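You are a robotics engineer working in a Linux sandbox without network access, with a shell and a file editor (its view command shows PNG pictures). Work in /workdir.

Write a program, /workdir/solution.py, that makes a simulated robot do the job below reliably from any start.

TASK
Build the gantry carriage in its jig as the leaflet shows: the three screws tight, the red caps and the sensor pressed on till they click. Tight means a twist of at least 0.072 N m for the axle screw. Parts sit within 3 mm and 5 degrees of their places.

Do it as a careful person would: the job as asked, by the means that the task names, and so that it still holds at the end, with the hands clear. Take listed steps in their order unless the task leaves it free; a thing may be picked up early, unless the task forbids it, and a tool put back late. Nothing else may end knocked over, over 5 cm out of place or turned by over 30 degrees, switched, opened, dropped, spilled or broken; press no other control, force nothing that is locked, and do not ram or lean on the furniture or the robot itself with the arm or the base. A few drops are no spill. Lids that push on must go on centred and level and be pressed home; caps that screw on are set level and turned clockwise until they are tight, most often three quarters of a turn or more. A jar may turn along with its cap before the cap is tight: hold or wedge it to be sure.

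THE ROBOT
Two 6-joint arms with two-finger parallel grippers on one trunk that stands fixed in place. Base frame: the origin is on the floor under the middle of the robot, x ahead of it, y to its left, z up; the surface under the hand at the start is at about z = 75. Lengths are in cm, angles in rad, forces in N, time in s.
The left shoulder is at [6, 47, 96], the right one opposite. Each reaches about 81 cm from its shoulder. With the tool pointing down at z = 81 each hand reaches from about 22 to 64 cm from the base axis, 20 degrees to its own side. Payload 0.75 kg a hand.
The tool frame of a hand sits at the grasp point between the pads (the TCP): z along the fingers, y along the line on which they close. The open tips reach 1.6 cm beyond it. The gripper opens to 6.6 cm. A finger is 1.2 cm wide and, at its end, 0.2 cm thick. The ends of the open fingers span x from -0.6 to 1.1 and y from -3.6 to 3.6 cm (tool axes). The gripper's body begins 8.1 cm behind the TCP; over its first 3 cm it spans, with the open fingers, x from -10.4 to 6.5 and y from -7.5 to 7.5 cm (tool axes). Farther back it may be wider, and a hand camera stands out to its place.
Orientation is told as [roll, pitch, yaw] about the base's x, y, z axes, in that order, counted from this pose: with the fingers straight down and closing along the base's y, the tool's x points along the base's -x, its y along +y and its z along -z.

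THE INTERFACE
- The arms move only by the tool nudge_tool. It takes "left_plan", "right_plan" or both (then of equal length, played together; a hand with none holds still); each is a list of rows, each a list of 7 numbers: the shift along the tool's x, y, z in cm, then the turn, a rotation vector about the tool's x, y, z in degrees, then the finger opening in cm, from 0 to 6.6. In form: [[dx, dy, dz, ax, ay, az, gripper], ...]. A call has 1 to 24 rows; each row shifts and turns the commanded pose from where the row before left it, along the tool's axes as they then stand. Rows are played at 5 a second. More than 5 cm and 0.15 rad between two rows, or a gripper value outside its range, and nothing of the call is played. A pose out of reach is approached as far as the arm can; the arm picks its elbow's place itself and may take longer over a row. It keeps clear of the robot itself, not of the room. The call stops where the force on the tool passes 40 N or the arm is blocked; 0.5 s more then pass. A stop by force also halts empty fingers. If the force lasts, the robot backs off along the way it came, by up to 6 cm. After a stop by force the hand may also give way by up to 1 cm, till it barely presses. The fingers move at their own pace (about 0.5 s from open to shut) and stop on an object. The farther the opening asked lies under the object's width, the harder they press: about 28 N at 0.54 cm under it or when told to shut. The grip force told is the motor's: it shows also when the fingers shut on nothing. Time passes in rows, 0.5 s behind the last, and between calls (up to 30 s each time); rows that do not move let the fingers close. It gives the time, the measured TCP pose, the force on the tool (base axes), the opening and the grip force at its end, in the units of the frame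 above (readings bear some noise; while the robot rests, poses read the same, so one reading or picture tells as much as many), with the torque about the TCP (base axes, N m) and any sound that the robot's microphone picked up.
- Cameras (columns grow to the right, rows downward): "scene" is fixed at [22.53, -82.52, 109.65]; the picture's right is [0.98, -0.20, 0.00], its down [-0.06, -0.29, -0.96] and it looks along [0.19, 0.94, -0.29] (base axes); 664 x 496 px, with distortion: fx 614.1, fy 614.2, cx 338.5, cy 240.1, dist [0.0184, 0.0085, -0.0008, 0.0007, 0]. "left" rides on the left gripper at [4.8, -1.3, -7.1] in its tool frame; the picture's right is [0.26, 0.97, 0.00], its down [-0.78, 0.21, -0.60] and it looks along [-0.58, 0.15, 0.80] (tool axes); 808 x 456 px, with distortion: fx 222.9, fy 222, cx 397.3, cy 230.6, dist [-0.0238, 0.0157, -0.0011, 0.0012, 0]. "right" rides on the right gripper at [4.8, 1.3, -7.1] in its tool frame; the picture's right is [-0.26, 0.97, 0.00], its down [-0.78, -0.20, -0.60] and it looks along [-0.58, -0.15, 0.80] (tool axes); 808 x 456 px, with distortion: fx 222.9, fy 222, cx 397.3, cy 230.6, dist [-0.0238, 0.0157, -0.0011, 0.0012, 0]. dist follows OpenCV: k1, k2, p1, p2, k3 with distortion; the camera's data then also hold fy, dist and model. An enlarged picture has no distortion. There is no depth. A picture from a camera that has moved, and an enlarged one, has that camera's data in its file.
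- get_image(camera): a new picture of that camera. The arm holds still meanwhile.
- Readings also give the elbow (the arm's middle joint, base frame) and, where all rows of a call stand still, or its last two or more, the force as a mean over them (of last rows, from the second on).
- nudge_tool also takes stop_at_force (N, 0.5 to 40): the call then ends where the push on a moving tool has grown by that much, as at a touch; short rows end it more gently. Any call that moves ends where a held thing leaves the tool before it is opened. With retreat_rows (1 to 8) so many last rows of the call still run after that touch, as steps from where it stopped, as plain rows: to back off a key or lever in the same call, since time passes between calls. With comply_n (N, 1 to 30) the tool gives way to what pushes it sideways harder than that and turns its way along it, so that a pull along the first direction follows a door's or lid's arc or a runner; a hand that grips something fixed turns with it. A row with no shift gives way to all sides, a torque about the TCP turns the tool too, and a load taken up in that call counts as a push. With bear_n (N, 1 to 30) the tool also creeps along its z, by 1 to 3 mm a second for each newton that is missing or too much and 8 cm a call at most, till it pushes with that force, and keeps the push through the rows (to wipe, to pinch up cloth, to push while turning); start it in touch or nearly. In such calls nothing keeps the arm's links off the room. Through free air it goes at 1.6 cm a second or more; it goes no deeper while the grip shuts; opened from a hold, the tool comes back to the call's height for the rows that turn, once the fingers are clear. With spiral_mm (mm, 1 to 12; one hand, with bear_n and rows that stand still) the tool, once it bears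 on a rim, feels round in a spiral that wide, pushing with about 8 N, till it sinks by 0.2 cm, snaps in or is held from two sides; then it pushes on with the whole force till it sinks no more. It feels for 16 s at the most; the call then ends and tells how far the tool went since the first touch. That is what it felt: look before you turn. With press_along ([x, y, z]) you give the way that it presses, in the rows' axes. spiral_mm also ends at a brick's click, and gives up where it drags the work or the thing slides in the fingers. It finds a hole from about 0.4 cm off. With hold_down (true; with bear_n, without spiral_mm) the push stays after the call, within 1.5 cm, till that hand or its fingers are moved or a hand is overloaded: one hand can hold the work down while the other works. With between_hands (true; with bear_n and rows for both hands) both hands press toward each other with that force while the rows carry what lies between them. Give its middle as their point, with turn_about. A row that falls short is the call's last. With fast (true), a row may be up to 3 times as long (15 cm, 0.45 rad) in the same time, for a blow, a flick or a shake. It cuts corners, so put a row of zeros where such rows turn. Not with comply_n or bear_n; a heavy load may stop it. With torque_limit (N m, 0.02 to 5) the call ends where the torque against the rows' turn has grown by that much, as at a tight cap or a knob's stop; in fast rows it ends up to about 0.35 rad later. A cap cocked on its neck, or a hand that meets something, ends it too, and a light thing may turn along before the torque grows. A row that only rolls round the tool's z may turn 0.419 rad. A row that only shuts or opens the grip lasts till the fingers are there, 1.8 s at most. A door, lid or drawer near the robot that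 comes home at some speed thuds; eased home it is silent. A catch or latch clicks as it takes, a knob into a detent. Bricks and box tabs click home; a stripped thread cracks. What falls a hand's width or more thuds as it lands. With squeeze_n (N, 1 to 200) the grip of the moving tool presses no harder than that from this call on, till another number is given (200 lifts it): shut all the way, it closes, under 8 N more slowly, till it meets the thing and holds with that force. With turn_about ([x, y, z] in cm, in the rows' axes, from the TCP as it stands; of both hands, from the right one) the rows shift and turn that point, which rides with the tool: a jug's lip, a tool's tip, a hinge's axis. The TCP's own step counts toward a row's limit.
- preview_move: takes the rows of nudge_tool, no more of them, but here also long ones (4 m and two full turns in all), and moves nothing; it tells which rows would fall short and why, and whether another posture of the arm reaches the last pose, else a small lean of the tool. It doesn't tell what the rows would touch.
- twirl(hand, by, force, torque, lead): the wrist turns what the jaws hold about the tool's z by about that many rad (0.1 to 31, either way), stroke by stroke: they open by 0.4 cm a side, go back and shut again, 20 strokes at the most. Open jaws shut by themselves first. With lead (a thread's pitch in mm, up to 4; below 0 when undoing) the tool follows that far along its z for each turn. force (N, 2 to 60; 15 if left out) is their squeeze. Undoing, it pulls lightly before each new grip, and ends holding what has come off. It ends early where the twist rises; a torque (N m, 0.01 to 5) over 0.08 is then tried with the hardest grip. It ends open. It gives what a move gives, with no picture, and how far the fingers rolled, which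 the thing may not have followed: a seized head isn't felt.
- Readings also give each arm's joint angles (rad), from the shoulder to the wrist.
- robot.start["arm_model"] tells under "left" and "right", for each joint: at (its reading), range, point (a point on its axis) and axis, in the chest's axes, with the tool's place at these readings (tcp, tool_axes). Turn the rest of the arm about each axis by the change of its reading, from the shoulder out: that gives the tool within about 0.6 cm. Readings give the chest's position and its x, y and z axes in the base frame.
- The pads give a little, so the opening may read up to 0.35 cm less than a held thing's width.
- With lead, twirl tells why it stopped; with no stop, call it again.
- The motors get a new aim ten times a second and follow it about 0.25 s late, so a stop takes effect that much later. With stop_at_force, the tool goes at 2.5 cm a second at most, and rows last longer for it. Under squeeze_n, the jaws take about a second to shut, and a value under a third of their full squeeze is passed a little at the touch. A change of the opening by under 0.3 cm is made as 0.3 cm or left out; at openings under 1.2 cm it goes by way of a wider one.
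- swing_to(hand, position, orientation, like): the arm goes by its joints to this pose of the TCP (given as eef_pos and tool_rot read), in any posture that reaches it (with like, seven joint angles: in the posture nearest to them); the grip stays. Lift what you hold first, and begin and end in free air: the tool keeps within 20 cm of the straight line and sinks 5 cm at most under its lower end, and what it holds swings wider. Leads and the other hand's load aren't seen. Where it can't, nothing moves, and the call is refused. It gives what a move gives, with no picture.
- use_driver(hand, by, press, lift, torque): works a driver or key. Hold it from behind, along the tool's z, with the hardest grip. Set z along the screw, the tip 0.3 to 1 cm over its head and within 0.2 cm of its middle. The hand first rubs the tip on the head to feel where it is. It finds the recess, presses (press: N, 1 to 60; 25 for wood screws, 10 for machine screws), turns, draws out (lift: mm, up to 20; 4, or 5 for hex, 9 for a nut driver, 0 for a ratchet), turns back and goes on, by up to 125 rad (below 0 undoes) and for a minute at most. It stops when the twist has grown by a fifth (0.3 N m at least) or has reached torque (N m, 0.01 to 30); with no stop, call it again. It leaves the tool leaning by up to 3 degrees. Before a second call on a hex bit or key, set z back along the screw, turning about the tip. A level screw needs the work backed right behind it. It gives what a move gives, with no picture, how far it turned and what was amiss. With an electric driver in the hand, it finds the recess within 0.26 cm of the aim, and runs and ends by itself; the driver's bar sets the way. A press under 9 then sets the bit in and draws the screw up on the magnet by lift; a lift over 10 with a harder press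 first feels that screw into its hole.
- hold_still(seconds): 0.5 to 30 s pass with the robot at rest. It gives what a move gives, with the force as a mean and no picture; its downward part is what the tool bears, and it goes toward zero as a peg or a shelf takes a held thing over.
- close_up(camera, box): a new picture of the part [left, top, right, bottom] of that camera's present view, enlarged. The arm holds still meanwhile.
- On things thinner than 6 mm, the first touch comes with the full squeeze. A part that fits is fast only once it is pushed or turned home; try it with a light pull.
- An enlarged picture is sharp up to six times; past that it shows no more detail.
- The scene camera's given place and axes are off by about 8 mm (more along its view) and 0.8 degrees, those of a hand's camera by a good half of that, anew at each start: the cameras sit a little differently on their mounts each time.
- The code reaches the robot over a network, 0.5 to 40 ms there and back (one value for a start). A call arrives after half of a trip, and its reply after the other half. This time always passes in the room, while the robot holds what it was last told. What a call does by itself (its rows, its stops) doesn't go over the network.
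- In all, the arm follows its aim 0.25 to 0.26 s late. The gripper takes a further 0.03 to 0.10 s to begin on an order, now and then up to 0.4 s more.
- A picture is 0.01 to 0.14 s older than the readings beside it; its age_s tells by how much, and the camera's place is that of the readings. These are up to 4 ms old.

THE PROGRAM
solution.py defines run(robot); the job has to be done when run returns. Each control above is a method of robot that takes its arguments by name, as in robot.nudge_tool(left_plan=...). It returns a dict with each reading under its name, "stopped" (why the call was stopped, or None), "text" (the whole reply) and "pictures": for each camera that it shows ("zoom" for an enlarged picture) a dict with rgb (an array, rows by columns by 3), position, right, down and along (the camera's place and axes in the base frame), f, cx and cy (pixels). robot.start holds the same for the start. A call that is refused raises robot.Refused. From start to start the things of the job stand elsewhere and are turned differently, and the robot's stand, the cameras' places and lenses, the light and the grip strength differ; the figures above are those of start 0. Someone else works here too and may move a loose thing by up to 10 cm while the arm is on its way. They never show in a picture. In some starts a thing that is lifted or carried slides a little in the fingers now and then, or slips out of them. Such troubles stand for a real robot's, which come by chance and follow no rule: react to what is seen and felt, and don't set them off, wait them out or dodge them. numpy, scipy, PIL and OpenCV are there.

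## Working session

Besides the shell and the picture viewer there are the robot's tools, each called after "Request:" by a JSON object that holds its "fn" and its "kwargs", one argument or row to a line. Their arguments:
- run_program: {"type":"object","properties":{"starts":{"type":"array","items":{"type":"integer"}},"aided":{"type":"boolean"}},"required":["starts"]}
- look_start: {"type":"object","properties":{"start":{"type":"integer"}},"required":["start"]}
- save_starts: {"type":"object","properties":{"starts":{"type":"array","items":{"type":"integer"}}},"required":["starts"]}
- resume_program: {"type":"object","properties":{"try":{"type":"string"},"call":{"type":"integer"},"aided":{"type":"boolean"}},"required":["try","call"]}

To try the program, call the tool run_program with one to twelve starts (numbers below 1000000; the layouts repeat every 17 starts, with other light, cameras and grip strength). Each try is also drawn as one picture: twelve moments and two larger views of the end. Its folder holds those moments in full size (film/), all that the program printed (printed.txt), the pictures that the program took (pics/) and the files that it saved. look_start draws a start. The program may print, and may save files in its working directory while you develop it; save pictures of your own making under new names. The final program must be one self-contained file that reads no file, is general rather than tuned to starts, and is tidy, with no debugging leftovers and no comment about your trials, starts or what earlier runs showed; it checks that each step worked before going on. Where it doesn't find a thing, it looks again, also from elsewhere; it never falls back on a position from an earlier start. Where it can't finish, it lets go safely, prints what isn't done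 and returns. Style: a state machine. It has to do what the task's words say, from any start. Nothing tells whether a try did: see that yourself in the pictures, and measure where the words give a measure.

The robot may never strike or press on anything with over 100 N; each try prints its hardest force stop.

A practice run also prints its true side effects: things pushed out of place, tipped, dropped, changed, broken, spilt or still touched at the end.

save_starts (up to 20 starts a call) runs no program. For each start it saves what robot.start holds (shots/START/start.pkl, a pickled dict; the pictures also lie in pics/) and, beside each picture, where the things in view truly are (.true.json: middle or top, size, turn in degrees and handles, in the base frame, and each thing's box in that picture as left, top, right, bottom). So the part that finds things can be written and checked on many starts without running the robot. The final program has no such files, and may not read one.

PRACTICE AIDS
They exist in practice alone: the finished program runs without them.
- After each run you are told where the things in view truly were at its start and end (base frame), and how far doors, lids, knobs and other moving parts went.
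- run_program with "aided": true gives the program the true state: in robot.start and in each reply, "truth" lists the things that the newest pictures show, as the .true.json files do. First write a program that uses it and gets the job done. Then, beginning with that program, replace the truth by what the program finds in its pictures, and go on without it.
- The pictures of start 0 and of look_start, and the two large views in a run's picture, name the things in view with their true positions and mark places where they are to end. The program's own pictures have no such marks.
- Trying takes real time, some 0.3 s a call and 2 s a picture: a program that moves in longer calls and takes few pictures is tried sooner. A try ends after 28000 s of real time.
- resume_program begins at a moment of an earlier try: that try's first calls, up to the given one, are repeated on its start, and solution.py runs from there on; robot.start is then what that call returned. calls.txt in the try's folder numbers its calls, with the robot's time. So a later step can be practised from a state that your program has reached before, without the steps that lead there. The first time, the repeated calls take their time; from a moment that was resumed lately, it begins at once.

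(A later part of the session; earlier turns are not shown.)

View /workdir/v/a.png

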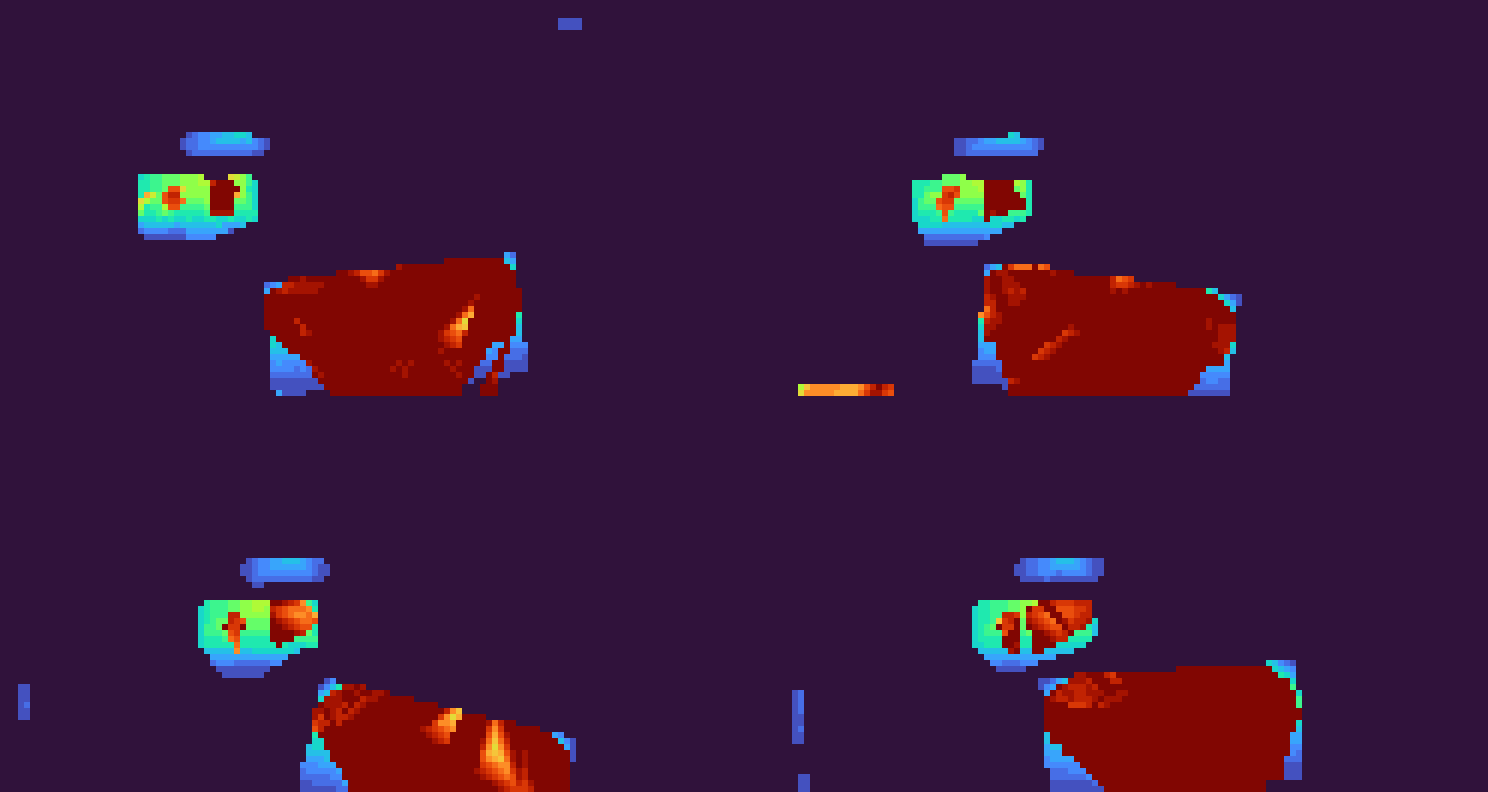

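```bash
cd /workdir && ls . dev dev/src && wc -l dev/src/* && cat dev/src/10_geometry.py dev/src/20_shapes.py
```

```text
.:
dev
pics
runs
shots
solution.py
start0
v

dev:
__pycache__
an1.py
an2.py
an3.py
an4.py
an5.py
an6.py
build.py
calib0.py
dbg.py
ed.py
edge.py
geo.py
geo2.py
geo3.py
geo4.py
geo5.py
geo6.py
kin.py
mont.py
off.py
plotq.py
reb.py
rect.py
sol.py
src
t1.py
t2.py
t3.py
t4.py
t5.py
t6.py
topdown.py
x0.pkl

dev/src:
10_geometry.py
20_shapes.py
25_kinds.py
30_pictures.py
40_hand.py
50_calibration.py
60_bench.py
80_survey.py
  164 dev/src/10_geometry.py
  136 dev/src/20_shapes.py
   63 dev/src/25_kinds.py
  212 dev/src/30_pictures.py
  161 dev/src/40_hand.py
   59 dev/src/50_calibration.py
  117 dev/src/60_bench.py
   78 dev/src/80_survey.py
  990 total
"""Builds the gantry carriage in its jig, step by step as the leaflet shows.

The hands first survey the bench and calibrate themselves on the jig. Every part then goes through
one state machine: find it, plan a grasp, pick it, fit it and inspect the result. Parts that lie
the wrong way up or out of the fitting hand's reach are set down once more on the way.
Lengths are in cm, angles in rad, forces in N. A pose is a 4 x 4 matrix.
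"""
import itertools
from dataclasses import dataclass, field
from enum import Enum, auto
from functools import cached_property

import cv2
import numpy as np
from scipy import ndimage
from scipy.optimize import least_squares, minimize
from scipy.spatial import ConvexHull
from scipy.spatial.transform import Rotation

deg = np.radians
norm = np.linalg.norm
UP = np.array([0.0, 0.0, 1.0])
BENCH_TOP = 75.0


class Trouble(Exception):
    """A step did not work out; the state machine decides what to try next."""


# ------------------------------------------------------------------------------------------ poses

def turn(axis, angle):
    """Pose that turns about coordinate axis 0, 1 or 2; an array of angles gives an array of poses."""
    angle = np.asarray(angle, float)
    pose = np.tile(np.eye(4), angle.shape + (1, 1))
    i, j = (axis + 1) % 3, (axis + 2) % 3
    pose[..., i, i] = pose[..., j, j] = np.cos(angle)
    pose[..., j, i] = np.sin(angle)
    pose[..., i, j] = -np.sin(angle)
    return pose


def shift(offset):
    offset = np.asarray(offset, float)
    pose = np.tile(np.eye(4), offset.shape[:-1] + (1, 1))
    pose[..., :3, 3] = offset
    return pose


def origin(pose):
    return pose[..., :3, 3]


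def moved_to(pose, point):
    return shift(point - origin(pose)) @ pose


def invert(pose):
    return np.linalg.inv(pose)


def apply(pose, points):
    """Points carried by a pose; with an array of poses, a row of points for each."""
    points = np.asarray(points, float)
    carried = points @ np.swapaxes(pose[..., :3, :3], -1, -2)
    return carried + (origin(pose) if points.ndim == 1 else origin(pose)[..., None, :])


def from_twist(twist):
    """Pose from a rotation vector followed by a shift."""
    pose = shift(twist[3:])
    pose[:3, :3] = Rotation.from_rotvec(twist[:3]).as_matrix()
    return pose


def to_twist(pose):
    return np.concatenate([Rotation.from_matrix(pose[..., :3, :3]).as_rotvec(), origin(pose)], -1)


def heading(vector):
    return np.arctan2(vector[..., 1], vector[..., 0])


def angle_between(a, b):
    return np.arctan2(norm(np.cross(a, b), axis=-1), (a * b).sum(-1))


def spread(angles, lengths):
    """Standard deviations of a twist: three angles in degrees and three lengths."""
    return np.r_[deg(np.broadcast_to(angles, 3)), np.broadcast_to(lengths, 3)]


def pointing(yaw, pitch=0.0, roll=0.0):
    """Tool attitude: fingers down, swung forward by pitch about the closing line, turned by yaw."""
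    return turn(2, yaw) @ turn(0, roll) @ turn(1, np.pi - np.asarray(pitch))


# ------------------------------------------------------------------------------------- kinematics

class Linkage:
    """The six joints of one arm. The side is +1 for the left arm and -1 for the right."""
    UPPER, CRANK, FORE, HAND = np.hypot(30.0, 6.0), np.arctan2(6.0, 30.0), 30.0, 19.97
    LOWEST = np.array([-1.2, -1.5, 0.62, -2.0, 0.33, -2.88])
    HIGHEST = np.array([1.6, 1.16, 2.75, 2.0, 2.08, 2.88])

    def __init__(self, side):
        self.sign = -side
        self.shoulder = np.array([6.0, 47.0 * side, 96.0])

    def frames(self, q):
        """The frame behind each joint, then that of the tool."""
        q = np.moveaxis(np.asarray(q), -1, 0)
        waist = shift(self.shoulder) @ turn(2, self.sign * q[0])
        upper = waist @ turn(1, q[1])
        fore = upper @ shift([6.0, 0.0, 30.0]) @ turn(1, q[2])
        wrist = fore @ shift(self.FORE * UP) @ turn(2, self.sign * q[3])
        bent = wrist @ turn(1, q[4])
        rolled = bent @ turn(2, self.sign * q[5])
        return waist, upper, fore, wrist, bent, rolled, rolled @ shift(self.HAND * UP)

    def pose(self, q):
        return self.frames(q)[-1]

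    def steps(self, postures):
        """The twists from each posture's tool pose to the next, in the tool's axes."""
        poses = self.pose(postures)
        return to_twist(invert(poses[:-1]) @ poses[1:])

    def jacobian(self, q, point):
        """How the joints turn the tool (rows 0 to 2) and move a point riding on it (rows 3 to 5)."""
        frames = self.frames(q)[:6]
        axes = np.array([f[:3, k] * (self.sign if k == 2 else 1) for f, k in zip(frames, (2, 1, 1, 2, 1, 2))])
        return np.vstack([axes.T, np.cross(axes, point - origin(np.array(frames))).T])

    def solve(self, pose):
        """Joint angles for a pose, or NaN where the arm is too short."""
        wrist = origin(pose) - self.HAND * pose[..., :3, 2] - self.shoulder
        cosine = ((wrist ** 2).sum(-1) - self.UPPER ** 2 - self.FORE ** 2) / (2 * self.UPPER * self.FORE)
        bend = np.arccos(np.where(abs(cosine) < 1, cosine, np.nan))
        lean = (np.arctan2(norm(wrist[..., :2], axis=-1), wrist[..., 2])
                - np.arctan2(self.FORE * np.sin(bend), self.UPPER + self.FORE * np.cos(bend)))
        rest = turn(1, -lean - bend) @ turn(2, -heading(wrist)) @ pose
        return np.stack([self.sign * heading(wrist), lean - self.CRANK, bend + self.CRANK,
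                         self.sign * heading(rest[..., :3, 2]), np.arccos(np.clip(rest[..., 2, 2], -1, 1)),
                         self.sign * np.arctan2(rest[..., 2, 1], -rest[..., 2, 0])], -1)

    def strain(self, q):
        """How awkward a posture is: small when easy, infinite when out of range."""
        margin = np.minimum(q - self.LOWEST, self.HIGHEST - q)
        with np.errstate(invalid='ignore'):
            inside = (margin > 0).all(-1)
        tight = np.clip(1 - margin / [0.2, 0.1, 0.5, 1.2, 0.3, 0.15], 0, None) ** 2 @ [1, 1, 2.5, 2, 1, 0.5]
        return np.where(inside, tight + 0.05 * q[..., 5] ** 2, np.inf)

    def load(self, q):
        """Rough torque of the arm's own weight about each joint, in N m."""
        elbow, wrist, tool = (origin(self.frames(q)[k]) for k in (2, 3, 6))
        torque = np.zeros(6)
        for point, weight, joints in (((self.shoulder + elbow) / 2, 8, 2), ((elbow + wrist) / 2, 8, 3),
                                      (0.6 * wrist + 0.4 * tool, 9, 6)):
            torque[:joints] -= weight * self.jacobian(q, point)[5, :joints] / 100
        return torque


# ----------------------------------------------------------------------------------------- shapes

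# Colour step from the outside to the inside of an edge; 'any' takes a step of whatever colour.
EDGE_COLOURS = dict(purple=(0, -0.9, 0.9), warm=(0.7, 0, -0.7), red=(0.8, -0.8, 0), blue=(0, -0.8, 0.8),
                    light=(0.35, 0.35, 0.35), dark=(-0.35, -0.35, -0.35), any=(0, 0, 0))


def circle(radius, z, centre=(0, 0), corners=32):
    a = np.arange(corners) * 2 * np.pi / corners
    return np.c_[centre[0] + radius * np.cos(a), centre[1] + radius * np.sin(a), np.full(corners, z)]


def oblong(length, width, z, radius=0.0, centre=(0, 0)):
    arc = np.linspace(0, np.pi / 2, 5 if radius else 1)
    corners = [np.c_[sx * (length / 2 - radius) + radius * np.cos(arc + k * np.pi / 2),
                     sy * (width / 2 - radius) + radius * np.sin(arc + k * np.pi / 2)]
               for k, (sx, sy) in enumerate(((1, 1), (-1, 1), (-1, -1), (1, -1)))]
    return np.c_[np.vstack(corners) + centre, np.full(4 * len(arc), z)]


def lathe(profile, centre=(0, 0), corners=32):
    return np.vstack([circle(radius, z, centre, corners) for radius, z in profile])


def slab(length, width, bottom, top, radius=0.0, bevel=0.0, centre=(0, 0)):
    levels = ((bevel, bottom), (0, bottom + bevel), (0, top - bevel), (bevel, top))
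    return np.unique(np.vstack([oblong(length - 2 * inset, width - 2 * inset, z, max(radius - inset, 0), centre)
                                for inset, z in levels]), axis=0)


class Shape:
    """Convex solids and flat outlines on them, each with the colour step that shows at its edges."""

    def __init__(self, solids, outlines=()):
        self.solids = [points for points, _ in solids]
        self.points = np.vstack(self.solids)
        self.planes, edges = [], []
        for points, colour in solids:
            hull = ConvexHull(points)
            self.planes.append(np.unique(hull.equations.round(5), axis=0))
            normals = hull.equations[:, :3]
            for face, k in itertools.product(range(len(normals) if colour else 0), range(3)):
                other = hull.neighbors[face, k]
                if other > face and normals[face] @ normals[other] < 0.99999:
                    ends = points[np.delete(hull.simplices[face], k)]
                    edges.append([*ends, normals[face], normals[other], normals[face] + normals[other],
                                  EDGE_COLOURS[colour]])
        for points, colour in outlines:
            following = np.roll(points, -1, 0)
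            normal = np.cross(points, following).sum(0)
            normal /= norm(normal)
            edges += [[a, b, normal, np.zeros(3), np.cross(b - a, normal), EDGE_COLOURS[colour]]
                      for a, b in zip(points, following)]
        edges = np.array(edges, float).reshape(-1, 6, 3).transpose(1, 0, 2)
        self.start, self.end, self.face, self.other_face, self.outward, self.colour = edges

    def hides(self, eye, points, margin=-0.015):
        """Which of the points lie behind one of the solids, grown by the margin."""
        hidden = np.zeros(len(points), bool)
        for planes in self.planes:
            slope = (points - eye) @ planes[:, :3].T
            crossing = (margin - planes[:, :3] @ eye - planes[:, 3]) / np.where(abs(slope) < 1e-9, 1e-9, slope)
            enter, leave = np.where(slope < 0, crossing, 0).max(1), np.where(slope >= 0, crossing, 9).min(1)
            hidden |= (enter < leave) & (enter < 1 - 0.12 / norm(points - eye, axis=1))
        return hidden

    def visible_edges(self, eye, gap):
        """Edge points an angle apart as seen from the eye, with their direction, outward side and colour."""
        sight = eye - (self.start + self.end) / 2
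        distance = norm(sight, axis=1)
        grazing = 0.12 * distance * ~self.other_face.any(1)
        shown = np.flatnonzero(((self.face * sight).sum(1) > grazing) != ((self.other_face * sight).sum(1) > 0))
        along = self.end - self.start
        lengths = (norm(np.cross(along, sight), axis=1) / distance ** 2)[shown]
        marks = np.arange(gap / 2, lengths.sum(), gap)
        k = np.searchsorted(np.cumsum(lengths), marks)
        edge = shown[k]
        points = self.end[edge] - ((np.cumsum(lengths)[k] - marks) / lengths[k])[:, None] * along[edge]
        keep = ~self.hides(eye, points)
        return points[keep], along[edge][keep], self.outward[edge][keep], self.colour[edge][keep]


# The jig's frame lies on the bench under its middle, with x towards the pair of posts.
POSTS = ((3.6, 4.2), (3.6, -4.2), (-3.6, 0.0))
BASE_TOP, POST_TOP = 1.3, 4.6
PINS, STUD = ((-2.0, 3.8), (-2.0, -3.8)), (3.8, 0.0)
PLATE_TOP, PIN_FOOT, PIN_TOP, STUD_TOP = 0.6, 0.8, 3.1, 1.3

JIG = Shape([(slab(14.4, 16.4, 0, 0.57, 0.6, 0.04), 'dark'), (slab(11, 13, 0.57, BASE_TOP, 0.75, 0.05), None)]
            + [(slab(*size, 0.57, 1.2, 0, 0.1, (sx * x, sy * y)), 'warm')
               for size, x, y in (((0.8, 2.0), 5.93, 4.7), ((2.0, 0.8), 3.7, 6.93)) for sx in (1, -1) for sy in (1, -1)]
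            + [(lathe([(0.5, BASE_TOP), (0.5, POST_TOP - 0.1), (0.4, POST_TOP)], post), 'any') for post in POSTS],
            [(oblong(11, 13, BASE_TOP, 0.75), 'purple'), (oblong(1.1, 4.4, BASE_TOP + 0.01, 0, (0.6, 0)), 'light')])

ROUND_SPACER_SHAPE = Shape([(lathe([(0.75, 0), (0.8, 0.05), (0.8, 0.95), (0.75, 1)]), None)],
                     [(circle(0.8, 0.955), 'light'), (circle(0.52, 0.92), 'dark')])
HEX_SPACER_SHAPE = Shape([(lathe([(0.94, 0), (0.98, 0.04), (0.98, 0.96), (0.94, 1)], corners=6), 'warm')],
                   [(circle(0.6, 1, corners=6), 'dark')])
WHEEL_SHAPE = Shape([(lathe([(1.61, 0), (1.95, 0.3), (1.95, 0.8), (1.61, 1.1)]), 'light')],
              [(circle(1.15, 1.1), 'dark'), (circle(0.73, 1.1), 'light')])
PLATE_SHAPE = Shape([(slab(10.4, 12.4, 0, PLATE_TOP, 0.7, 0.04), None),
               (slab(2.4, 3.6, 0.5, 2.6, 0.25, 0.1, (0.2, 0)), 'dark'), (slab(0.7, 1.3, 0.55, STUD_TOP, 0, 0.08, STUD), 'warm')]
              + [(lathe(profile, pin), 'any') for pin in PINS for profile in (
                  [(0.4, PIN_FOOT), (0.4, PIN_TOP - 0.12), (0.28, PIN_TOP)], [(0.6, PLATE_TOP), (0.6, PIN_FOOT)])],
              [(oblong(10.3, 12.3, PLATE_TOP, 0.65), 'light')] + [(circle(0.35, PLATE_TOP, post), 'any') for post in POSTS])
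SCREW_SHAPE = Shape([(lathe([(0.18, 0), (0.25, 0.07), (0.25, 1.2)], corners=16), 'any'),
               (lathe([(0.45, 1.2), (0.45, 1.44), (0.41, 1.54), (0.33, 1.6)], corners=16), 'any')],
              [(circle(0.26, 1.6), 'any')])
SCREW_RINGS = lathe([(0.18, 0), (0.24, 0.07), (0.24, 1.2), (0.45, 1.2), (0.45, 1.44), (0.41, 1.54), (0.33, 1.595),
                     (0.26, 1.6), (0.01, 1.6)], corners=16).reshape(-1, 16, 3)
SCREW_FACETS = np.stack([SCREW_RINGS[:-1], np.roll(SCREW_RINGS[:-1], -1, 1), np.roll(SCREW_RINGS[1:], -1, 1),
                         SCREW_RINGS[1:]], 2).reshape(-1, 4, 3)
IDLER_SHAPE = Shape([(lathe([(1.2, 0), (1.2, 0.1), (1.05, 0.2)]), 'blue'), (lathe([(1.05, 0.2), (1.05, 1.2)]), None),
               (lathe([(1.05, 1.2), (1.2, 1.3), (1.2, 1.4)]), 'blue')], [(circle(0.5, 1.4), 'dark')])
CAP_SHAPE = Shape([(lathe([(0.67, 0), (0.7, 0.03), (0.7, 0.98), (0.58, 1.1)]), 'red')])
SENSOR_SHAPE = Shape([(slab(1.6, 2.8, 0, 1.04, 0, 0.05), 'dark')]
               + [(slab(1.6, 0.95, 1.0, 2.2, 0, 0.06, (0, y)), 'dark') for y in (0.92, -0.92)],
               [(circle(0.14, 2.22, (0, y), 12), 'red') for y in (0.92, -0.92)])

TIP = np.array([0.38, 0.0, 1.65])  # middle between the ends of the fingers, in the tool frame
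TIP_HALF_WIDTH = 0.49


def finger_section(depth, opening):
    """Corners of one finger's cross-section, so far behind its end."""
    taper = min(depth, 7.5)
    xs = (TIP[0] - TIP_HALF_WIDTH - 0.36 * taper, TIP[0] + TIP_HALF_WIDTH + 0.2 * taper)
    ys = (opening / 2 + 0.097 * taper, opening / 2 + min(0.16 + 0.447 * depth, 3.0))
    return np.array([(x, y, TIP[2] - depth) for x in xs for y in ys])


def fingers(opening, length=9.5):
    finger = np.vstack([finger_section(min(depth, length), opening) for depth in (0, 6.4, 9.5)])
    return Shape([(finger, 'dark'), (finger * [1, -1, 1], 'dark')])
```

```bash
cd /workdir && cat dev/src/25_kinds.py dev/src/30_pictures.py
```

```text
# ------------------------------------------------------------------------------------------ parts

@dataclass
class Grasp:
    """A pose of the tool in a part's frame, the part's width there and what speaks against it."""
    pose: np.ndarray
    width: float
    cost: float


def pinches(centre, width, reach, pitches, yaws=(0,), offsets=(0,)):
    """Grasps whose fingertips go so far beyond a point of the part, from several directions (degrees)."""
    return [Grasp(shift(centre) @ pointing(deg(yaw), deg(pitch)) @ shift([offset, 0, reach] - TIP), width, abs(offset))
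            for yaw, pitch, offset in itertools.product(yaws, pitches, offsets)]


@dataclass(eq=False)
class Kind:
    """A sort of part. Its frame lies in the middle of its underside, as it sits in the carriage."""
    name: str
    shape: Shape
    colour: str
    folds: int  # how often it looks the same in a turn about its axis
    grasps: list
    tips: tuple = (0,)  # the ways it lies on the bench, in degrees about its y axis

    def __post_init__(self):
        self.symmetries = turn(2, np.arange(self.folds) * 2 * np.pi / self.folds)
        self.middle = self.shape.points[:, 2].max() / 2 * UP
        self.radius = norm(self.shape.points - self.middle, axis=1).max()

    def lying(self, place, yaw, tip):
        """Its pose with the middle over a place on the bench."""
        pose = turn(1, deg(tip)) @ shift(-self.middle)
        return shift(place - apply(pose, self.shape.points)[:, 2].min() * UP) @ turn(2, yaw) @ pose


ROUND = 24
LEANS = range(-45, 46, 5)
ROUND_SPACER = Kind('round spacer', ROUND_SPACER_SHAPE, 'grey', ROUND, pinches((0, 0, 0.62), 1.6, 0.27, LEANS))
HEX_SPACER = Kind('hexagon spacer', HEX_SPACER_SHAPE, 'yellow', 6, pinches((0, 0, 0.62), 1.7, 0.27, LEANS))
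WHEEL = Kind('guide wheel', WHEEL_SHAPE, 'grey', ROUND, pinches((0, 0, 0.6), 3.9, 0.32, LEANS))
PLATE = Kind('tool plate', PLATE_SHAPE, 'grey', 1, pinches((0.2, 0, 1.7), 3.6, 0.5, LEANS, (0, 180))
             + pinches((0.2, 0, 1.7), 2.4, 0.5, LEANS, (90, 270)))
SCREW = Kind('axle screw', SCREW_SHAPE, 'grey', ROUND,
             pinches((0, 0, 1.36), 0.9, 0.27, range(-110, 111, 5), offsets=(-0.22, 0, 0.22)), (79.5, 115))
IDLER = Kind('belt idler', IDLER_SHAPE, 'blue', ROUND, pinches((0, 0, 0.9), 2.4, 0.4, LEANS))
CAP = Kind('idler cap', CAP_SHAPE, 'red', ROUND, pinches((0, 0, 0.7), 1.4, 0.3, LEANS))
SENSOR = Kind('home sensor', SENSOR_SHAPE, 'black', 2, pinches((0, 0, 1.3), 2.8, 0.35, range(-110, 111, 5)), (90, 0))
KINDS = (ROUND_SPACER, HEX_SPACER, WHEEL, PLATE, SCREW, IDLER, CAP, SENSOR)


@dataclass(eq=False)
class Part:
    kind: Kind
    pose: np.ndarray
    fitted: bool = False

    @property
    def middle(self):
        return apply(self.pose, self.kind.middle)


# --------------------------------------------------------------------------------------- pictures

@dataclass
class Match:
    """Where a shape was found in a picture, the share of its edges that showed, and the fit's covariance."""
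    pose: np.ndarray
    score: float
    covariance: np.ndarray = None


class Picture:
    """A picture of a hand's camera, placed in the room by that hand's present calibration."""

    def __init__(self, hand, data):
        self.hand, self.joints, self.opening = hand, hand.joints, hand.opening
        self.data = data
        self.rgb = cv2.GaussianBlur(data['rgb'].astype(np.float32), (0, 0), 0.8)
        self.size = np.array(self.rgb.shape[1::-1])
        self.focal = np.array([data['f'], data.get('fy', data['f'])], float)
        self.centre = np.array([data['cx'], data['cy']], float)
        self.distortion = np.array(data.get('dist', np.zeros(5)), float)
        self.calibration = None

    @property
    def tool(self):
        if self.calibration is not self.hand.calibration:
            self.calibration = self.hand.calibration
            self.tool_pose = self.hand.true_pose(self.joints)
        return self.tool_pose

    @property
    def camera(self):
        return self.tool @ self.hand.mount()

    def pixels(self, points):
        local = apply(invert(self.camera), points)
        x, y = np.moveaxis(local[..., :2] / np.maximum(local[..., 2:], 0.01), -1, 0)
        k1, k2, p1, p2, _ = self.distortion
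        r2 = np.minimum(x * x + y * y, 6)
        gain = 1 + k1 * r2 + k2 * r2 * r2
        return np.stack([x * gain + 2 * p1 * x * y + p2 * (r2 + 2 * x * x),
                         y * gain + 2 * p2 * x * y + p1 * (r2 + 2 * y * y)], -1) * self.focal + self.centre

    def on_level(self, pixels, z):
        """Where the rays of these pixels meet the level z."""
        lens = np.array([[self.focal[0], 0, self.centre[0]], [0, self.focal[1], self.centre[1]], [0, 0, 1]])
        flat = cv2.undistortPoints(np.asarray(pixels, float).reshape(-1, 1, 2), lens, self.distortion)[:, 0]
        rays = np.c_[flat, np.ones(len(flat))] @ self.camera[:3, :3].T
        eye = origin(self.camera)
        return eye + rays * ((z - eye[2]) / np.minimum(rays[:, 2], -1e-3))[:, None]

    def contains(self, pixels, border=4):
        return ((pixels >= border) & (pixels < self.size - border)).all(-1)

    def sample(self, image, pixels):
        return cv2.remap(image, pixels.astype(np.float32), None, cv2.INTER_LINEAR, borderMode=cv2.BORDER_REPLICATE)

    def screens(self, margin=0.15):
        """The hand's own fingers, as things that hide edges."""
        return [(fingers(self.opening), self.tool, margin)]

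    def silhouette(self, things, grow=0):
        """The mask of these shapes, each given with its pose."""
        mask = np.zeros(self.rgb.shape[:2], np.uint8)
        for shape, pose, *_ in things:
            for solid in shape.solids:
                corners = self.pixels(apply(pose, solid))
                if self.contains(corners, -200).any():
                    cv2.fillConvexPoly(mask, cv2.convexHull(np.clip(corners, -2e4, 2e4).round().astype(np.int32)), 1)
        return cv2.dilate(mask, np.ones((2 * grow + 1,) * 2, np.uint8)) > 0

    @cached_property
    def tint(self):
        """Red and blue against green, as logarithms."""
        logs = np.log(self.rgb + 6)
        return logs[..., [0, 2]] - logs[..., [1]]

    @cached_property
    def strangeness(self):
        """How far each pixel is from showing the green mat: above 1 it shows something else."""
        green = (self.tint[..., 0] < -0.25) & (abs(self.tint[..., 1] + 0.25) < 0.25)
        if green.sum() < 500:
            return np.full(green.shape, 2, np.float32)
        return np.maximum(norm(self.tint - np.median(self.tint[green], 0), axis=2) / 0.2,
                          0.3 * np.median(self.rgb[green, 1]) / (self.rgb[..., 1] + 1))

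    def blobs(self, level, known):
        """The things on the mat outside the known mask, each with its outline on the bench and its colour's name."""
        mask = cv2.morphologyEx((self.strangeness > 1).astype(np.uint8), cv2.MORPH_CLOSE, np.ones((3, 3))) & ~known
        _, labels, boxes, _ = cv2.connectedComponentsWithStats(mask)
        for label, (left, top, width, height, area) in enumerate(boxes[1:], 1):
            if area >= 6 and self.contains(np.array([[left, top], [left + width, top + height]]), 2).all():
                rows, columns = np.nonzero(labels[top:top + height, left:left + width] == label)
                outline = cv2.convexHull(np.c_[columns + left, rows + top].astype(np.int32))[:, 0]
                yield self.on_level(outline, level), self.colour_name(self.rgb[rows + top, columns + left])

    def colour_name(self, colours):
        red, green, blue = colours.mean(0)
        tests = dict(red=red > 1.4 * green, blue=blue > 1.6 * red and blue > 1.15 * green, yellow=red > 1.3 * blue,
                     black=np.percentile(colours, 75) < 0.45 * np.median(self.rgb[self.strangeness < 1, 1]), grey=True)
        return next(name for name, passed in tests.items() if passed)

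    def edge_points(self, shape, pose, screens):
        """Visible edge points of a shape, with their pixels, outward normals in the picture and colours."""
        eye = origin(self.camera)
        points, along, outward, colours = shape.visible_edges(apply(invert(pose), eye), 4 / self.focal[0])
        pixels = self.pixels(apply(pose, points))
        keep = self.contains(pixels)
        for screen, where, margin in screens:
            keep[keep] = ~screen.hides(apply(invert(where), eye), apply(invert(where) @ pose, points[keep]), margin)
        along, outward = (self.pixels(apply(pose, points + 1e-3 * d)) - pixels for d in (along, outward))
        normals = along[:, ::-1] * [1, -1] / (norm(along, axis=1)[:, None] + 1e-12)
        normals *= np.sign((normals * outward).sum(1))[:, None]
        return points[keep], pixels[keep], normals[keep], colours[keep]

    def edge_strength(self, pixels, normals, colours, reach):
        """The fitting colour step along each normal, from -reach to +reach pixels."""
        offsets = np.arange(-reach - 1, reach + 2)
        profile = self.sample(self.rgb, pixels[:, None] + offsets[:, None] * normals[:, None])
        step = (profile[:, :-2] - profile[:, 2:]) / 2
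        return np.where(colours.any(1)[:, None], (step * colours[:, None]).sum(2), norm(step, axis=2) / 2)

    def nearest_edges(self, pixels, normals, colours, reach):
        """The pixel of the best edge along each normal, and how far it can be trusted."""
        strength = self.edge_strength(pixels, normals, colours, reach)
        offsets = np.arange(1 - reach, reach)
        before, at, after = strength[:, :-2], strength[:, 1:-1], strength[:, 2:]
        peaks = np.maximum(at, 0) * ((at >= before) & (at > after))
        best = np.arange(len(pixels)), (np.sqrt(peaks) * np.exp(-0.8 * (offsets / reach) ** 2)).argmax(1)
        fine = 0.5 * (before - after)[best] / np.minimum((before - 2 * at + after)[best], -1e-6)
        offset = offsets[best[1]] + np.clip(fine, -0.5, 0.5)
        return pixels + offset[:, None] * normals, np.clip((peaks[best] - 2) / 6, 0, 1)

    def best_slide(self, pixels, normals, colours, slide):
        """The shift of all edge points together, up to so many pixels, that meets most edges."""
        reach = int(1.5 * slide) + 1
        strength = np.sqrt(np.maximum(self.edge_strength(pixels, normals, colours, reach), 0))
        strength = cv2.blur(strength.astype(np.float32), (5, 1))
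        steps = np.arange(-slide, slide + 1, max(1, slide // 15))
        shifts = np.stack(np.meshgrid(steps, steps), -1).reshape(-1, 2)
        votes = strength[np.arange(len(pixels)), (shifts @ normals.T).round().astype(int) + reach].mean(1)
        return shifts[votes.argmax()], votes.max()

    def match(self, shape, guess, sigma, screens=(), pivot=None, reach=12, slide=0):
        """Fits a shape to the edges. Sigma tells how far the guess may be off, in the pivot's frame."""
        pivot = guess if pivot is None else pivot
        inside, prior = invert(pivot) @ guess, np.diag(sigma ** -2.0)
        twist, pose = np.zeros(6), guess

        def step(points, normals, misses, weights):
            local = apply(from_twist(twist) @ inside, points)
            moves = [np.cross(axis, local - twist[3:]) for axis in np.eye(3)] + [0 * local + axis for axis in np.eye(3)]
            pixels = self.pixels(apply(pivot, local + 1e-4 * np.array([0 * local] + moves)))
            slopes = 1e4 * ((pixels[1:] - pixels[0]) * normals).sum(2)
            covariance = invert((slopes * weights) @ slopes.T + prior)
            return covariance @ (slopes @ (weights * misses) - prior @ twist), covariance

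        for span in [0] * bool(slide) + [max(round(reach * k), 3) for k in (1, 1, 0.67, 0.5, 0.33, 0, 0)]:
            points, pixels, normals, colours = self.edge_points(shape, pose, screens)
            if len(points) < 10:
                return Match(guess, 0.0)
            if span:
                targets, trust = self.nearest_edges(pixels, normals, colours, span)
            else:
                targets, trust = pixels + self.best_slide(pixels, normals, colours, slide)[0], 1
            for width in (1.2 * span, 0.8 * span, 0.55 * span) if span else (None,):
                misses = ((targets - self.pixels(apply(pose, points))) * normals).sum(1)
                weights = 0.15 if width is None else np.maximum(1 - (misses / width) ** 2, 0) ** 2 * (3 / width) ** 2
                change, covariance = step(points, normals, misses, trust * weights * min(1, 60 / len(points)))
                twist = twist + change
                pose = pivot @ from_twist(twist) @ inside
        tolerance = 1 + 0.01 * self.focal[0] / norm(origin(pose) - origin(self.camera))
        return Match(pose, float(((abs(misses) < tolerance) & (trust > 0.2)).mean()), covariance)

    def best_match(self, shape, guesses, sigma, **options):
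        return max((self.match(shape, guess, sigma, **options) for guess in guesses), key=lambda match: match.score)

    def match_screw(self, guesses, screens=()):
        """Fits a screw that lies on the mat. It mirrors the mat, save where it throws the view upward."""
        middle = self.pixels(apply(guesses[0], SCREW.middle))
        scale = 25 * norm(origin(guesses[0]) - origin(self.camera)) / self.focal[0]  # window pixels per pixel
        window = middle + (np.stack(np.meshgrid(np.arange(100), np.arange(100)), -1) - 50) / scale
        shown = 1 - self.sample(self.silhouette(screens, 3).astype(np.float32), window)
        seen = cv2.GaussianBlur(self.sample(np.clip(self.strangeness - 0.5, 0, 1), window), (0, 0), 1.2) * shown
        normals = np.cross(SCREW_FACETS[:, 2] - SCREW_FACETS[:, 0], SCREW_FACETS[:, 3] - SCREW_FACETS[:, 1])
        normals /= norm(normals, axis=1)[:, None]
        recess = SCREW_FACETS[:, :, 2].min(1) > 1.599

        def difference(pose):
            view = SCREW.middle - apply(invert(pose), origin(self.camera))
            facing = normals @ view / norm(view)
            rising = (view / norm(view) - 2 * facing[:, None] * normals) @ pose[2, :3]
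            shade = np.where(recess, 1, np.clip(0.5 + 2 * rising, 0, 1))
            corners = (16 * (100 + 2 * scale * (self.pixels(apply(pose, SCREW_FACETS)) - middle))).astype(np.int32)
            drawn = np.zeros((200, 200), np.float32)
            for k in np.flatnonzero(facing < 0)[::1 if view[2] < 0 else -1]:
                cv2.fillConvexPoly(drawn, corners[k], float(shade[k]), cv2.LINE_8, 4)
            drawn = cv2.GaussianBlur(drawn, (0, 0), 2.4)[::2, ::2] * shown
            return ((drawn - seen) ** 2).sum() / ((drawn ** 2).sum() + (seen ** 2).sum() + 1e-6)

        def moved(guess, move):
            pivot = shift(apply(guess, SCREW.middle))
            return pivot @ shift([move[0], move[1], 0]) @ turn(2, move[2]) @ invert(pivot) @ guess

        matches = []
        for guess in sorted(guesses, key=difference)[:3]:
            fit = minimize(lambda move: difference(moved(guess, move)), np.zeros(3), method='Nelder-Mead',
                           options=dict(initial_simplex=0.2 * np.eye(4, 3), xatol=0.005, fatol=0.001))
            matches.append(Match(moved(guess, fit.x), 1 - 1.5 * fit.fun))
        return max(matches, key=lambda match: match.score)
```

```bash
cd /workdir && cat dev/src/40_hand.py dev/src/50_calibration.py
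```

```text
# ------------------------------------------------------------------------------------------ hands

class Friction:
    """Learns where each joint comes to rest beside its aim: a drift, a sag under load and a dead band."""

    def __init__(self):
        self.state = 1e-3 * np.array([np.zeros(6), [0, 2.6, 1.6, 1, 1, 0], [6, 16, 8, 2.5, 2, 6]]).T
        self.variance = np.array([np.diag(1e-6 * np.array([4, 0.5, band ** 2])) for band in (2, 5, 3, 1, 1, 2)])

    @staticmethod
    def causes(load, direction):
        return np.c_[np.ones(6), load, -direction]

    def offset(self, load, direction):
        return (self.state * self.causes(load, direction)).sum(1)

    def learn(self, load, direction, miss):
        self.variance[:, 0, 0] += 4e-6
        for j, causes in enumerate(self.causes(load, direction)):
            if direction[j]:
                gain = self.variance[j] @ causes / (causes @ self.variance[j] @ causes + 4e-6)
                self.state[j] += gain * np.clip(miss[j], -0.012, 0.012)
                self.variance[j] -= np.outer(gain, causes @ self.variance[j])


class Hand:
    """One arm with its gripper and camera. Its poses are true ones: the readings, corrected by a calibration."""
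    OPEN = 6.6
    COMPLIANCE = 1 / np.array([60, 125, 180, 40, 40, 20])  # rad per N m
    # Joint offsets, sag of the joints per N m of load, and the twist of the camera on its mount.
    CALIBRATION_SPREAD = np.r_[np.full(6, deg(2.0)), [1e-5, 2e-3, 2e-3, 4e-3, 4e-3, 1e-5], spread(0.5, 0.4)]

    def __init__(self, robot, name):
        self.robot, self.name = robot, name
        self.side = 1 if name == 'left' else -1
        self.arm = Linkage(self.side)
        self.calibration = np.zeros(18)
        self.friction = Friction()
        self.lens = robot.start['pictures'][name]
        self.nominal_mount = from_twist(np.r_[Rotation.from_matrix(
            [[0.2557 * self.side, -0.7755, -0.5772], [0.9667, 0.2051 * self.side, 0.1527 * self.side],
             [0.0, -0.5971, 0.8022]]).as_rotvec(), 4.8, -1.28 * self.side, -7.15])
        self.grip, self.aim, self.sounds = self.OPEN, None, []
        self.read(robot.start)

    def read(self, reply):
        pose = shift(reply[self.name + '_eef_pos'])
        pose[:3, :3] = Rotation.from_euler('xyz', reply[self.name + '_tool_rot']).as_matrix()
        self.joints = self.arm.solve(pose @ pointing(0))
        self.opening = reply[self.name + '_width']
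        self.force = np.array(reply.get(self.name + '_mean force', reply[self.name + '_contact_force']))
        self.reply = reply

    def correction(self, joints, calibration=None):
        calibration = self.calibration if calibration is None else calibration
        return calibration[:6] + calibration[6:12] * self.arm.load(joints)

    def true_pose(self, joints):
        return self.arm.pose(joints + self.correction(joints))

    def mount(self, calibration=None):
        return self.nominal_mount @ from_twist((self.calibration if calibration is None else calibration)[12:])

    @property
    def posture(self):
        return self.joints + self.correction(self.joints)

    @property
    def pose(self):
        return self.arm.pose(self.posture)

    def anchor(self, rise=0.0):
        """Gives the arm an absolute aim at its present place, so that later rows start from a known pose."""
        pose = shift(rise * UP) @ self.arm.pose(self.joints)
        self.aim = self.arm.solve(pose)
        angles = Rotation.from_matrix((pose @ pointing(0))[:3, :3]).as_euler('xyz')
        self.read(self.robot.swing_to(hand=self.name, position=origin(pose).tolist(), orientation=angles.tolist(),
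                                      like=np.insert(self.aim, 2, 0).tolist()))

    def play(self, aims, stride=4.0, **options):
        """Sends the arm through these joint aims."""
        passed = [self.aim]
        for aim in aims:
            steps = self.arm.steps(np.linspace(passed[-1], aim, 21))
            count = 1 + int(20 * max(norm(steps[:, :3], axis=1).max() / 0.14, norm(steps[:, 3:], axis=1).max() / stride))
            passed += list(np.linspace(passed[-1], aim, count + 1)[1:])
        rows = [[*step[3:].tolist(), *np.degrees(step[:3]).tolist(), float(self.grip)]
                for step in self.arm.steps(np.array(passed))]
        for first in range(0, len(rows), 24):
            self.read(self.robot.nudge_tool(**{self.name + '_plan': rows[first:first + 24]}, **options))
            if self.reply['stopped'] or 'out of reach' in self.reply['text']:
                reason = self.reply['stopped'] or 'it fell short'
                self.anchor(0.5)
                raise Trouble(f'the {self.name} arm was stopped: {reason}')
        self.aim = passed[-1]

    def follow(self, postures, push=0.0, stride=4.0):
        """Goes through true postures, leading each joint by its friction and by a downward push."""
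        aims, last = [], self.joints
        for posture in postures:
            joints = posture - self.correction(posture - self.correction(posture))
            direction = np.sign(joints - last) * (abs(joints - last) > 2e-4)
            load = self.arm.load(joints)
            pushing = -push * self.arm.jacobian(joints, origin(self.arm.pose(joints)))[5] / 100
            lead = self.COMPLIANCE * pushing - self.friction.offset(load, direction)
            if not aims and abs(joints - last).max() > 0.02:
                aims.append(last + lead)
            aims.append(joints + lead)
            last = joints
        self.play(aims, stride)
        self.friction.learn(load, direction, self.joints - joints)

    def miss(self, goal, point):
        """The turn and the shift, in base axes, that take a point of the tool to where the goal pose has it."""
        pose = self.pose
        return np.r_[to_twist(goal @ invert(pose))[:3], apply(goal, point) - apply(pose, point)]

    def step_towards(self, goal, point, tolerance):
        """The next posture on the way to a goal, leaving the sticky big joints alone where the wrist can do."""
        posture = self.posture
        slopes = self.arm.jacobian(posture, apply(self.pose, point)) / tolerance[:, None]
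        wanted = self.miss(goal, point) / tolerance
        options = []
        for big in itertools.product((False, True), repeat=3):
            used = np.array(big + (True,) * 3)
            change = np.zeros(6)
            change[used] = np.linalg.lstsq(slopes[:, used], wanted, rcond=None)[0]
            options.append((((slopes @ change - wanted) ** 2).sum() + np.dot(big, (0.3, 0.6, 0.4)), posture + change))
        return min(options, key=lambda option: option[0])[1]

    def settle(self, goal, point=TIP, across=0.04, height=0.1, tries=10):
        """Brings a point of the tool to where the goal pose has it; tells whether it got within the tolerances."""
        tolerance = spread(1.0, (across, across, height))
        for _ in range(tries):
            if (abs(self.miss(goal, point)) < tolerance).all():
                return True
            self.follow([self.step_towards(goal, point, tolerance)])
        return (abs(self.miss(goal, point)) < tolerance).all()

    def rest(self, rows=1, **options):
        """Aims at the middle of each joint's dead band, where it does not creep."""
        aim = self.joints - self.friction.offset(self.arm.load(self.joints), np.zeros(6))
        self.play([aim] * rows, **options)

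    def set_fingers(self, opening, **options):
        self.grip = opening
        self.rest(2, **options)

    def look(self):
        return Picture(self, self.robot.get_image(camera=self.name)['pictures'][self.name])

    def zoom(self, points):
        """An enlarged picture that holds these points."""
        wide = Picture(self, self.lens)
        pixels = np.clip(wide.pixels(np.reshape(points, (-1, 3))), 0, wide.size)
        half = wide.size * np.clip((np.ptp(pixels, axis=0) / wide.size).max() / 2, 1 / 12, 1 / 2)
        middle = np.clip((pixels.min(0) + pixels.max(0)) / 2, half, wide.size - half)
        box = np.r_[middle - half, middle + half].round().astype(int).tolist()
        return Picture(self, self.robot.close_up(camera=self.name, box=box)['pictures']['zoom'])


# ------------------------------------------------------------------------------------ calibration

def spot_jig(picture, level):
    """The jig's match in a picture that shows the whole of its purple plate, or None."""
    red, green, blue = np.moveaxis(picture.rgb + 4, 2, 0)
    purple = cv2.morphologyEx(((blue > 1.35 * green) & (red > 1.1 * green)).astype(np.uint8), cv2.MORPH_CLOSE, np.ones((5, 5)))
    for outline in sorted(cv2.findContours(purple, cv2.RETR_EXTERNAL, cv2.CHAIN_APPROX_NONE)[0], key=len)[::-1][:6]:
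        centre, size, angle = cv2.minAreaRect(picture.on_level(outline[:, 0], level + BASE_TOP)[:, :2].astype(np.float32))
        if abs(np.sort(size) - (11, 13)).max() < 2:
            guesses = shift([*centre, level]) @ turn(2, deg(angle + np.arange(4) * 90))
            match = picture.best_match(JIG, guesses, spread(4, 1.5), screens=picture.screens(), reach=10)
            if match.score > 0.7:
                return match
    return None


class Calibration:
    """Finds the joint offsets, the sag and the camera mounts that make all sightings of the jig agree."""
    READING_NOISE = spread(0.1, 0.05)

    def __init__(self, hands):
        self.hands, self.sightings = hands, []
        self.jig = self.first_jig = None

    def add(self, picture, match, of_jig=True):
        """Notes a match of the jig, or else of the hand's own fingers."""
        covariance = match.covariance + np.diag((self.READING_NOISE * (1 if of_jig else 0.3)) ** 2)
        self.sightings.append((picture.hand, picture.joints, picture.hand.arm.load(picture.joints), of_jig,
                               invert(match.pose) @ picture.camera, invert(np.linalg.cholesky(covariance))))
        if of_jig and self.jig is None:
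            self.jig = self.first_jig = shift([*origin(match.pose)[:2], BENCH_TOP]) @ turn(2, heading(match.pose[:3, 0]))

    def count(self, hand, of_jig):
        return sum(sighting[0] is hand and sighting[3] == of_jig for sighting in self.sightings)

    def solve(self):
        groups = [[np.array(column) for column in zip(*(s[1:] for s in self.sightings if s[0] is hand))]
                  for hand in self.hands]
        scale = np.r_[Hand.CALIBRATION_SPREAD, Hand.CALIBRATION_SPREAD, spread((0.05, 0.05, 10), (10, 10, 0.15))]

        def misfits(unknowns):
            *calibrations, move = np.split(unknowns * scale, [18, 36])
            result = [unknowns]
            for hand, calibration, group in zip(self.hands, calibrations, groups):
                if group:
                    joints, loads, of_jig, cameras, weights = group
                    tools = hand.arm.pose(joints + calibration[:6] + calibration[6:12] * loads)
                    things = np.where(of_jig[:, None, None], self.first_jig @ from_twist(move), tools)
                    errors = to_twist(cameras @ invert(tools @ hand.mount(calibration)) @ things)
                    result.append((weights @ errors[..., None]).ravel())
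            return np.concatenate(result)

        start = np.r_[self.hands[0].calibration, self.hands[1].calibration, np.zeros(6)] / scale
        fit = least_squares(misfits, start, loss='soft_l1', f_scale=2.5)
        self.hands[0].calibration, self.hands[1].calibration, move = np.split(fit.x * scale, [18, 36])
        self.jig = self.first_jig @ shift(move[3:]) @ turn(2, move[2])
        return fit.fun[len(scale):]
```

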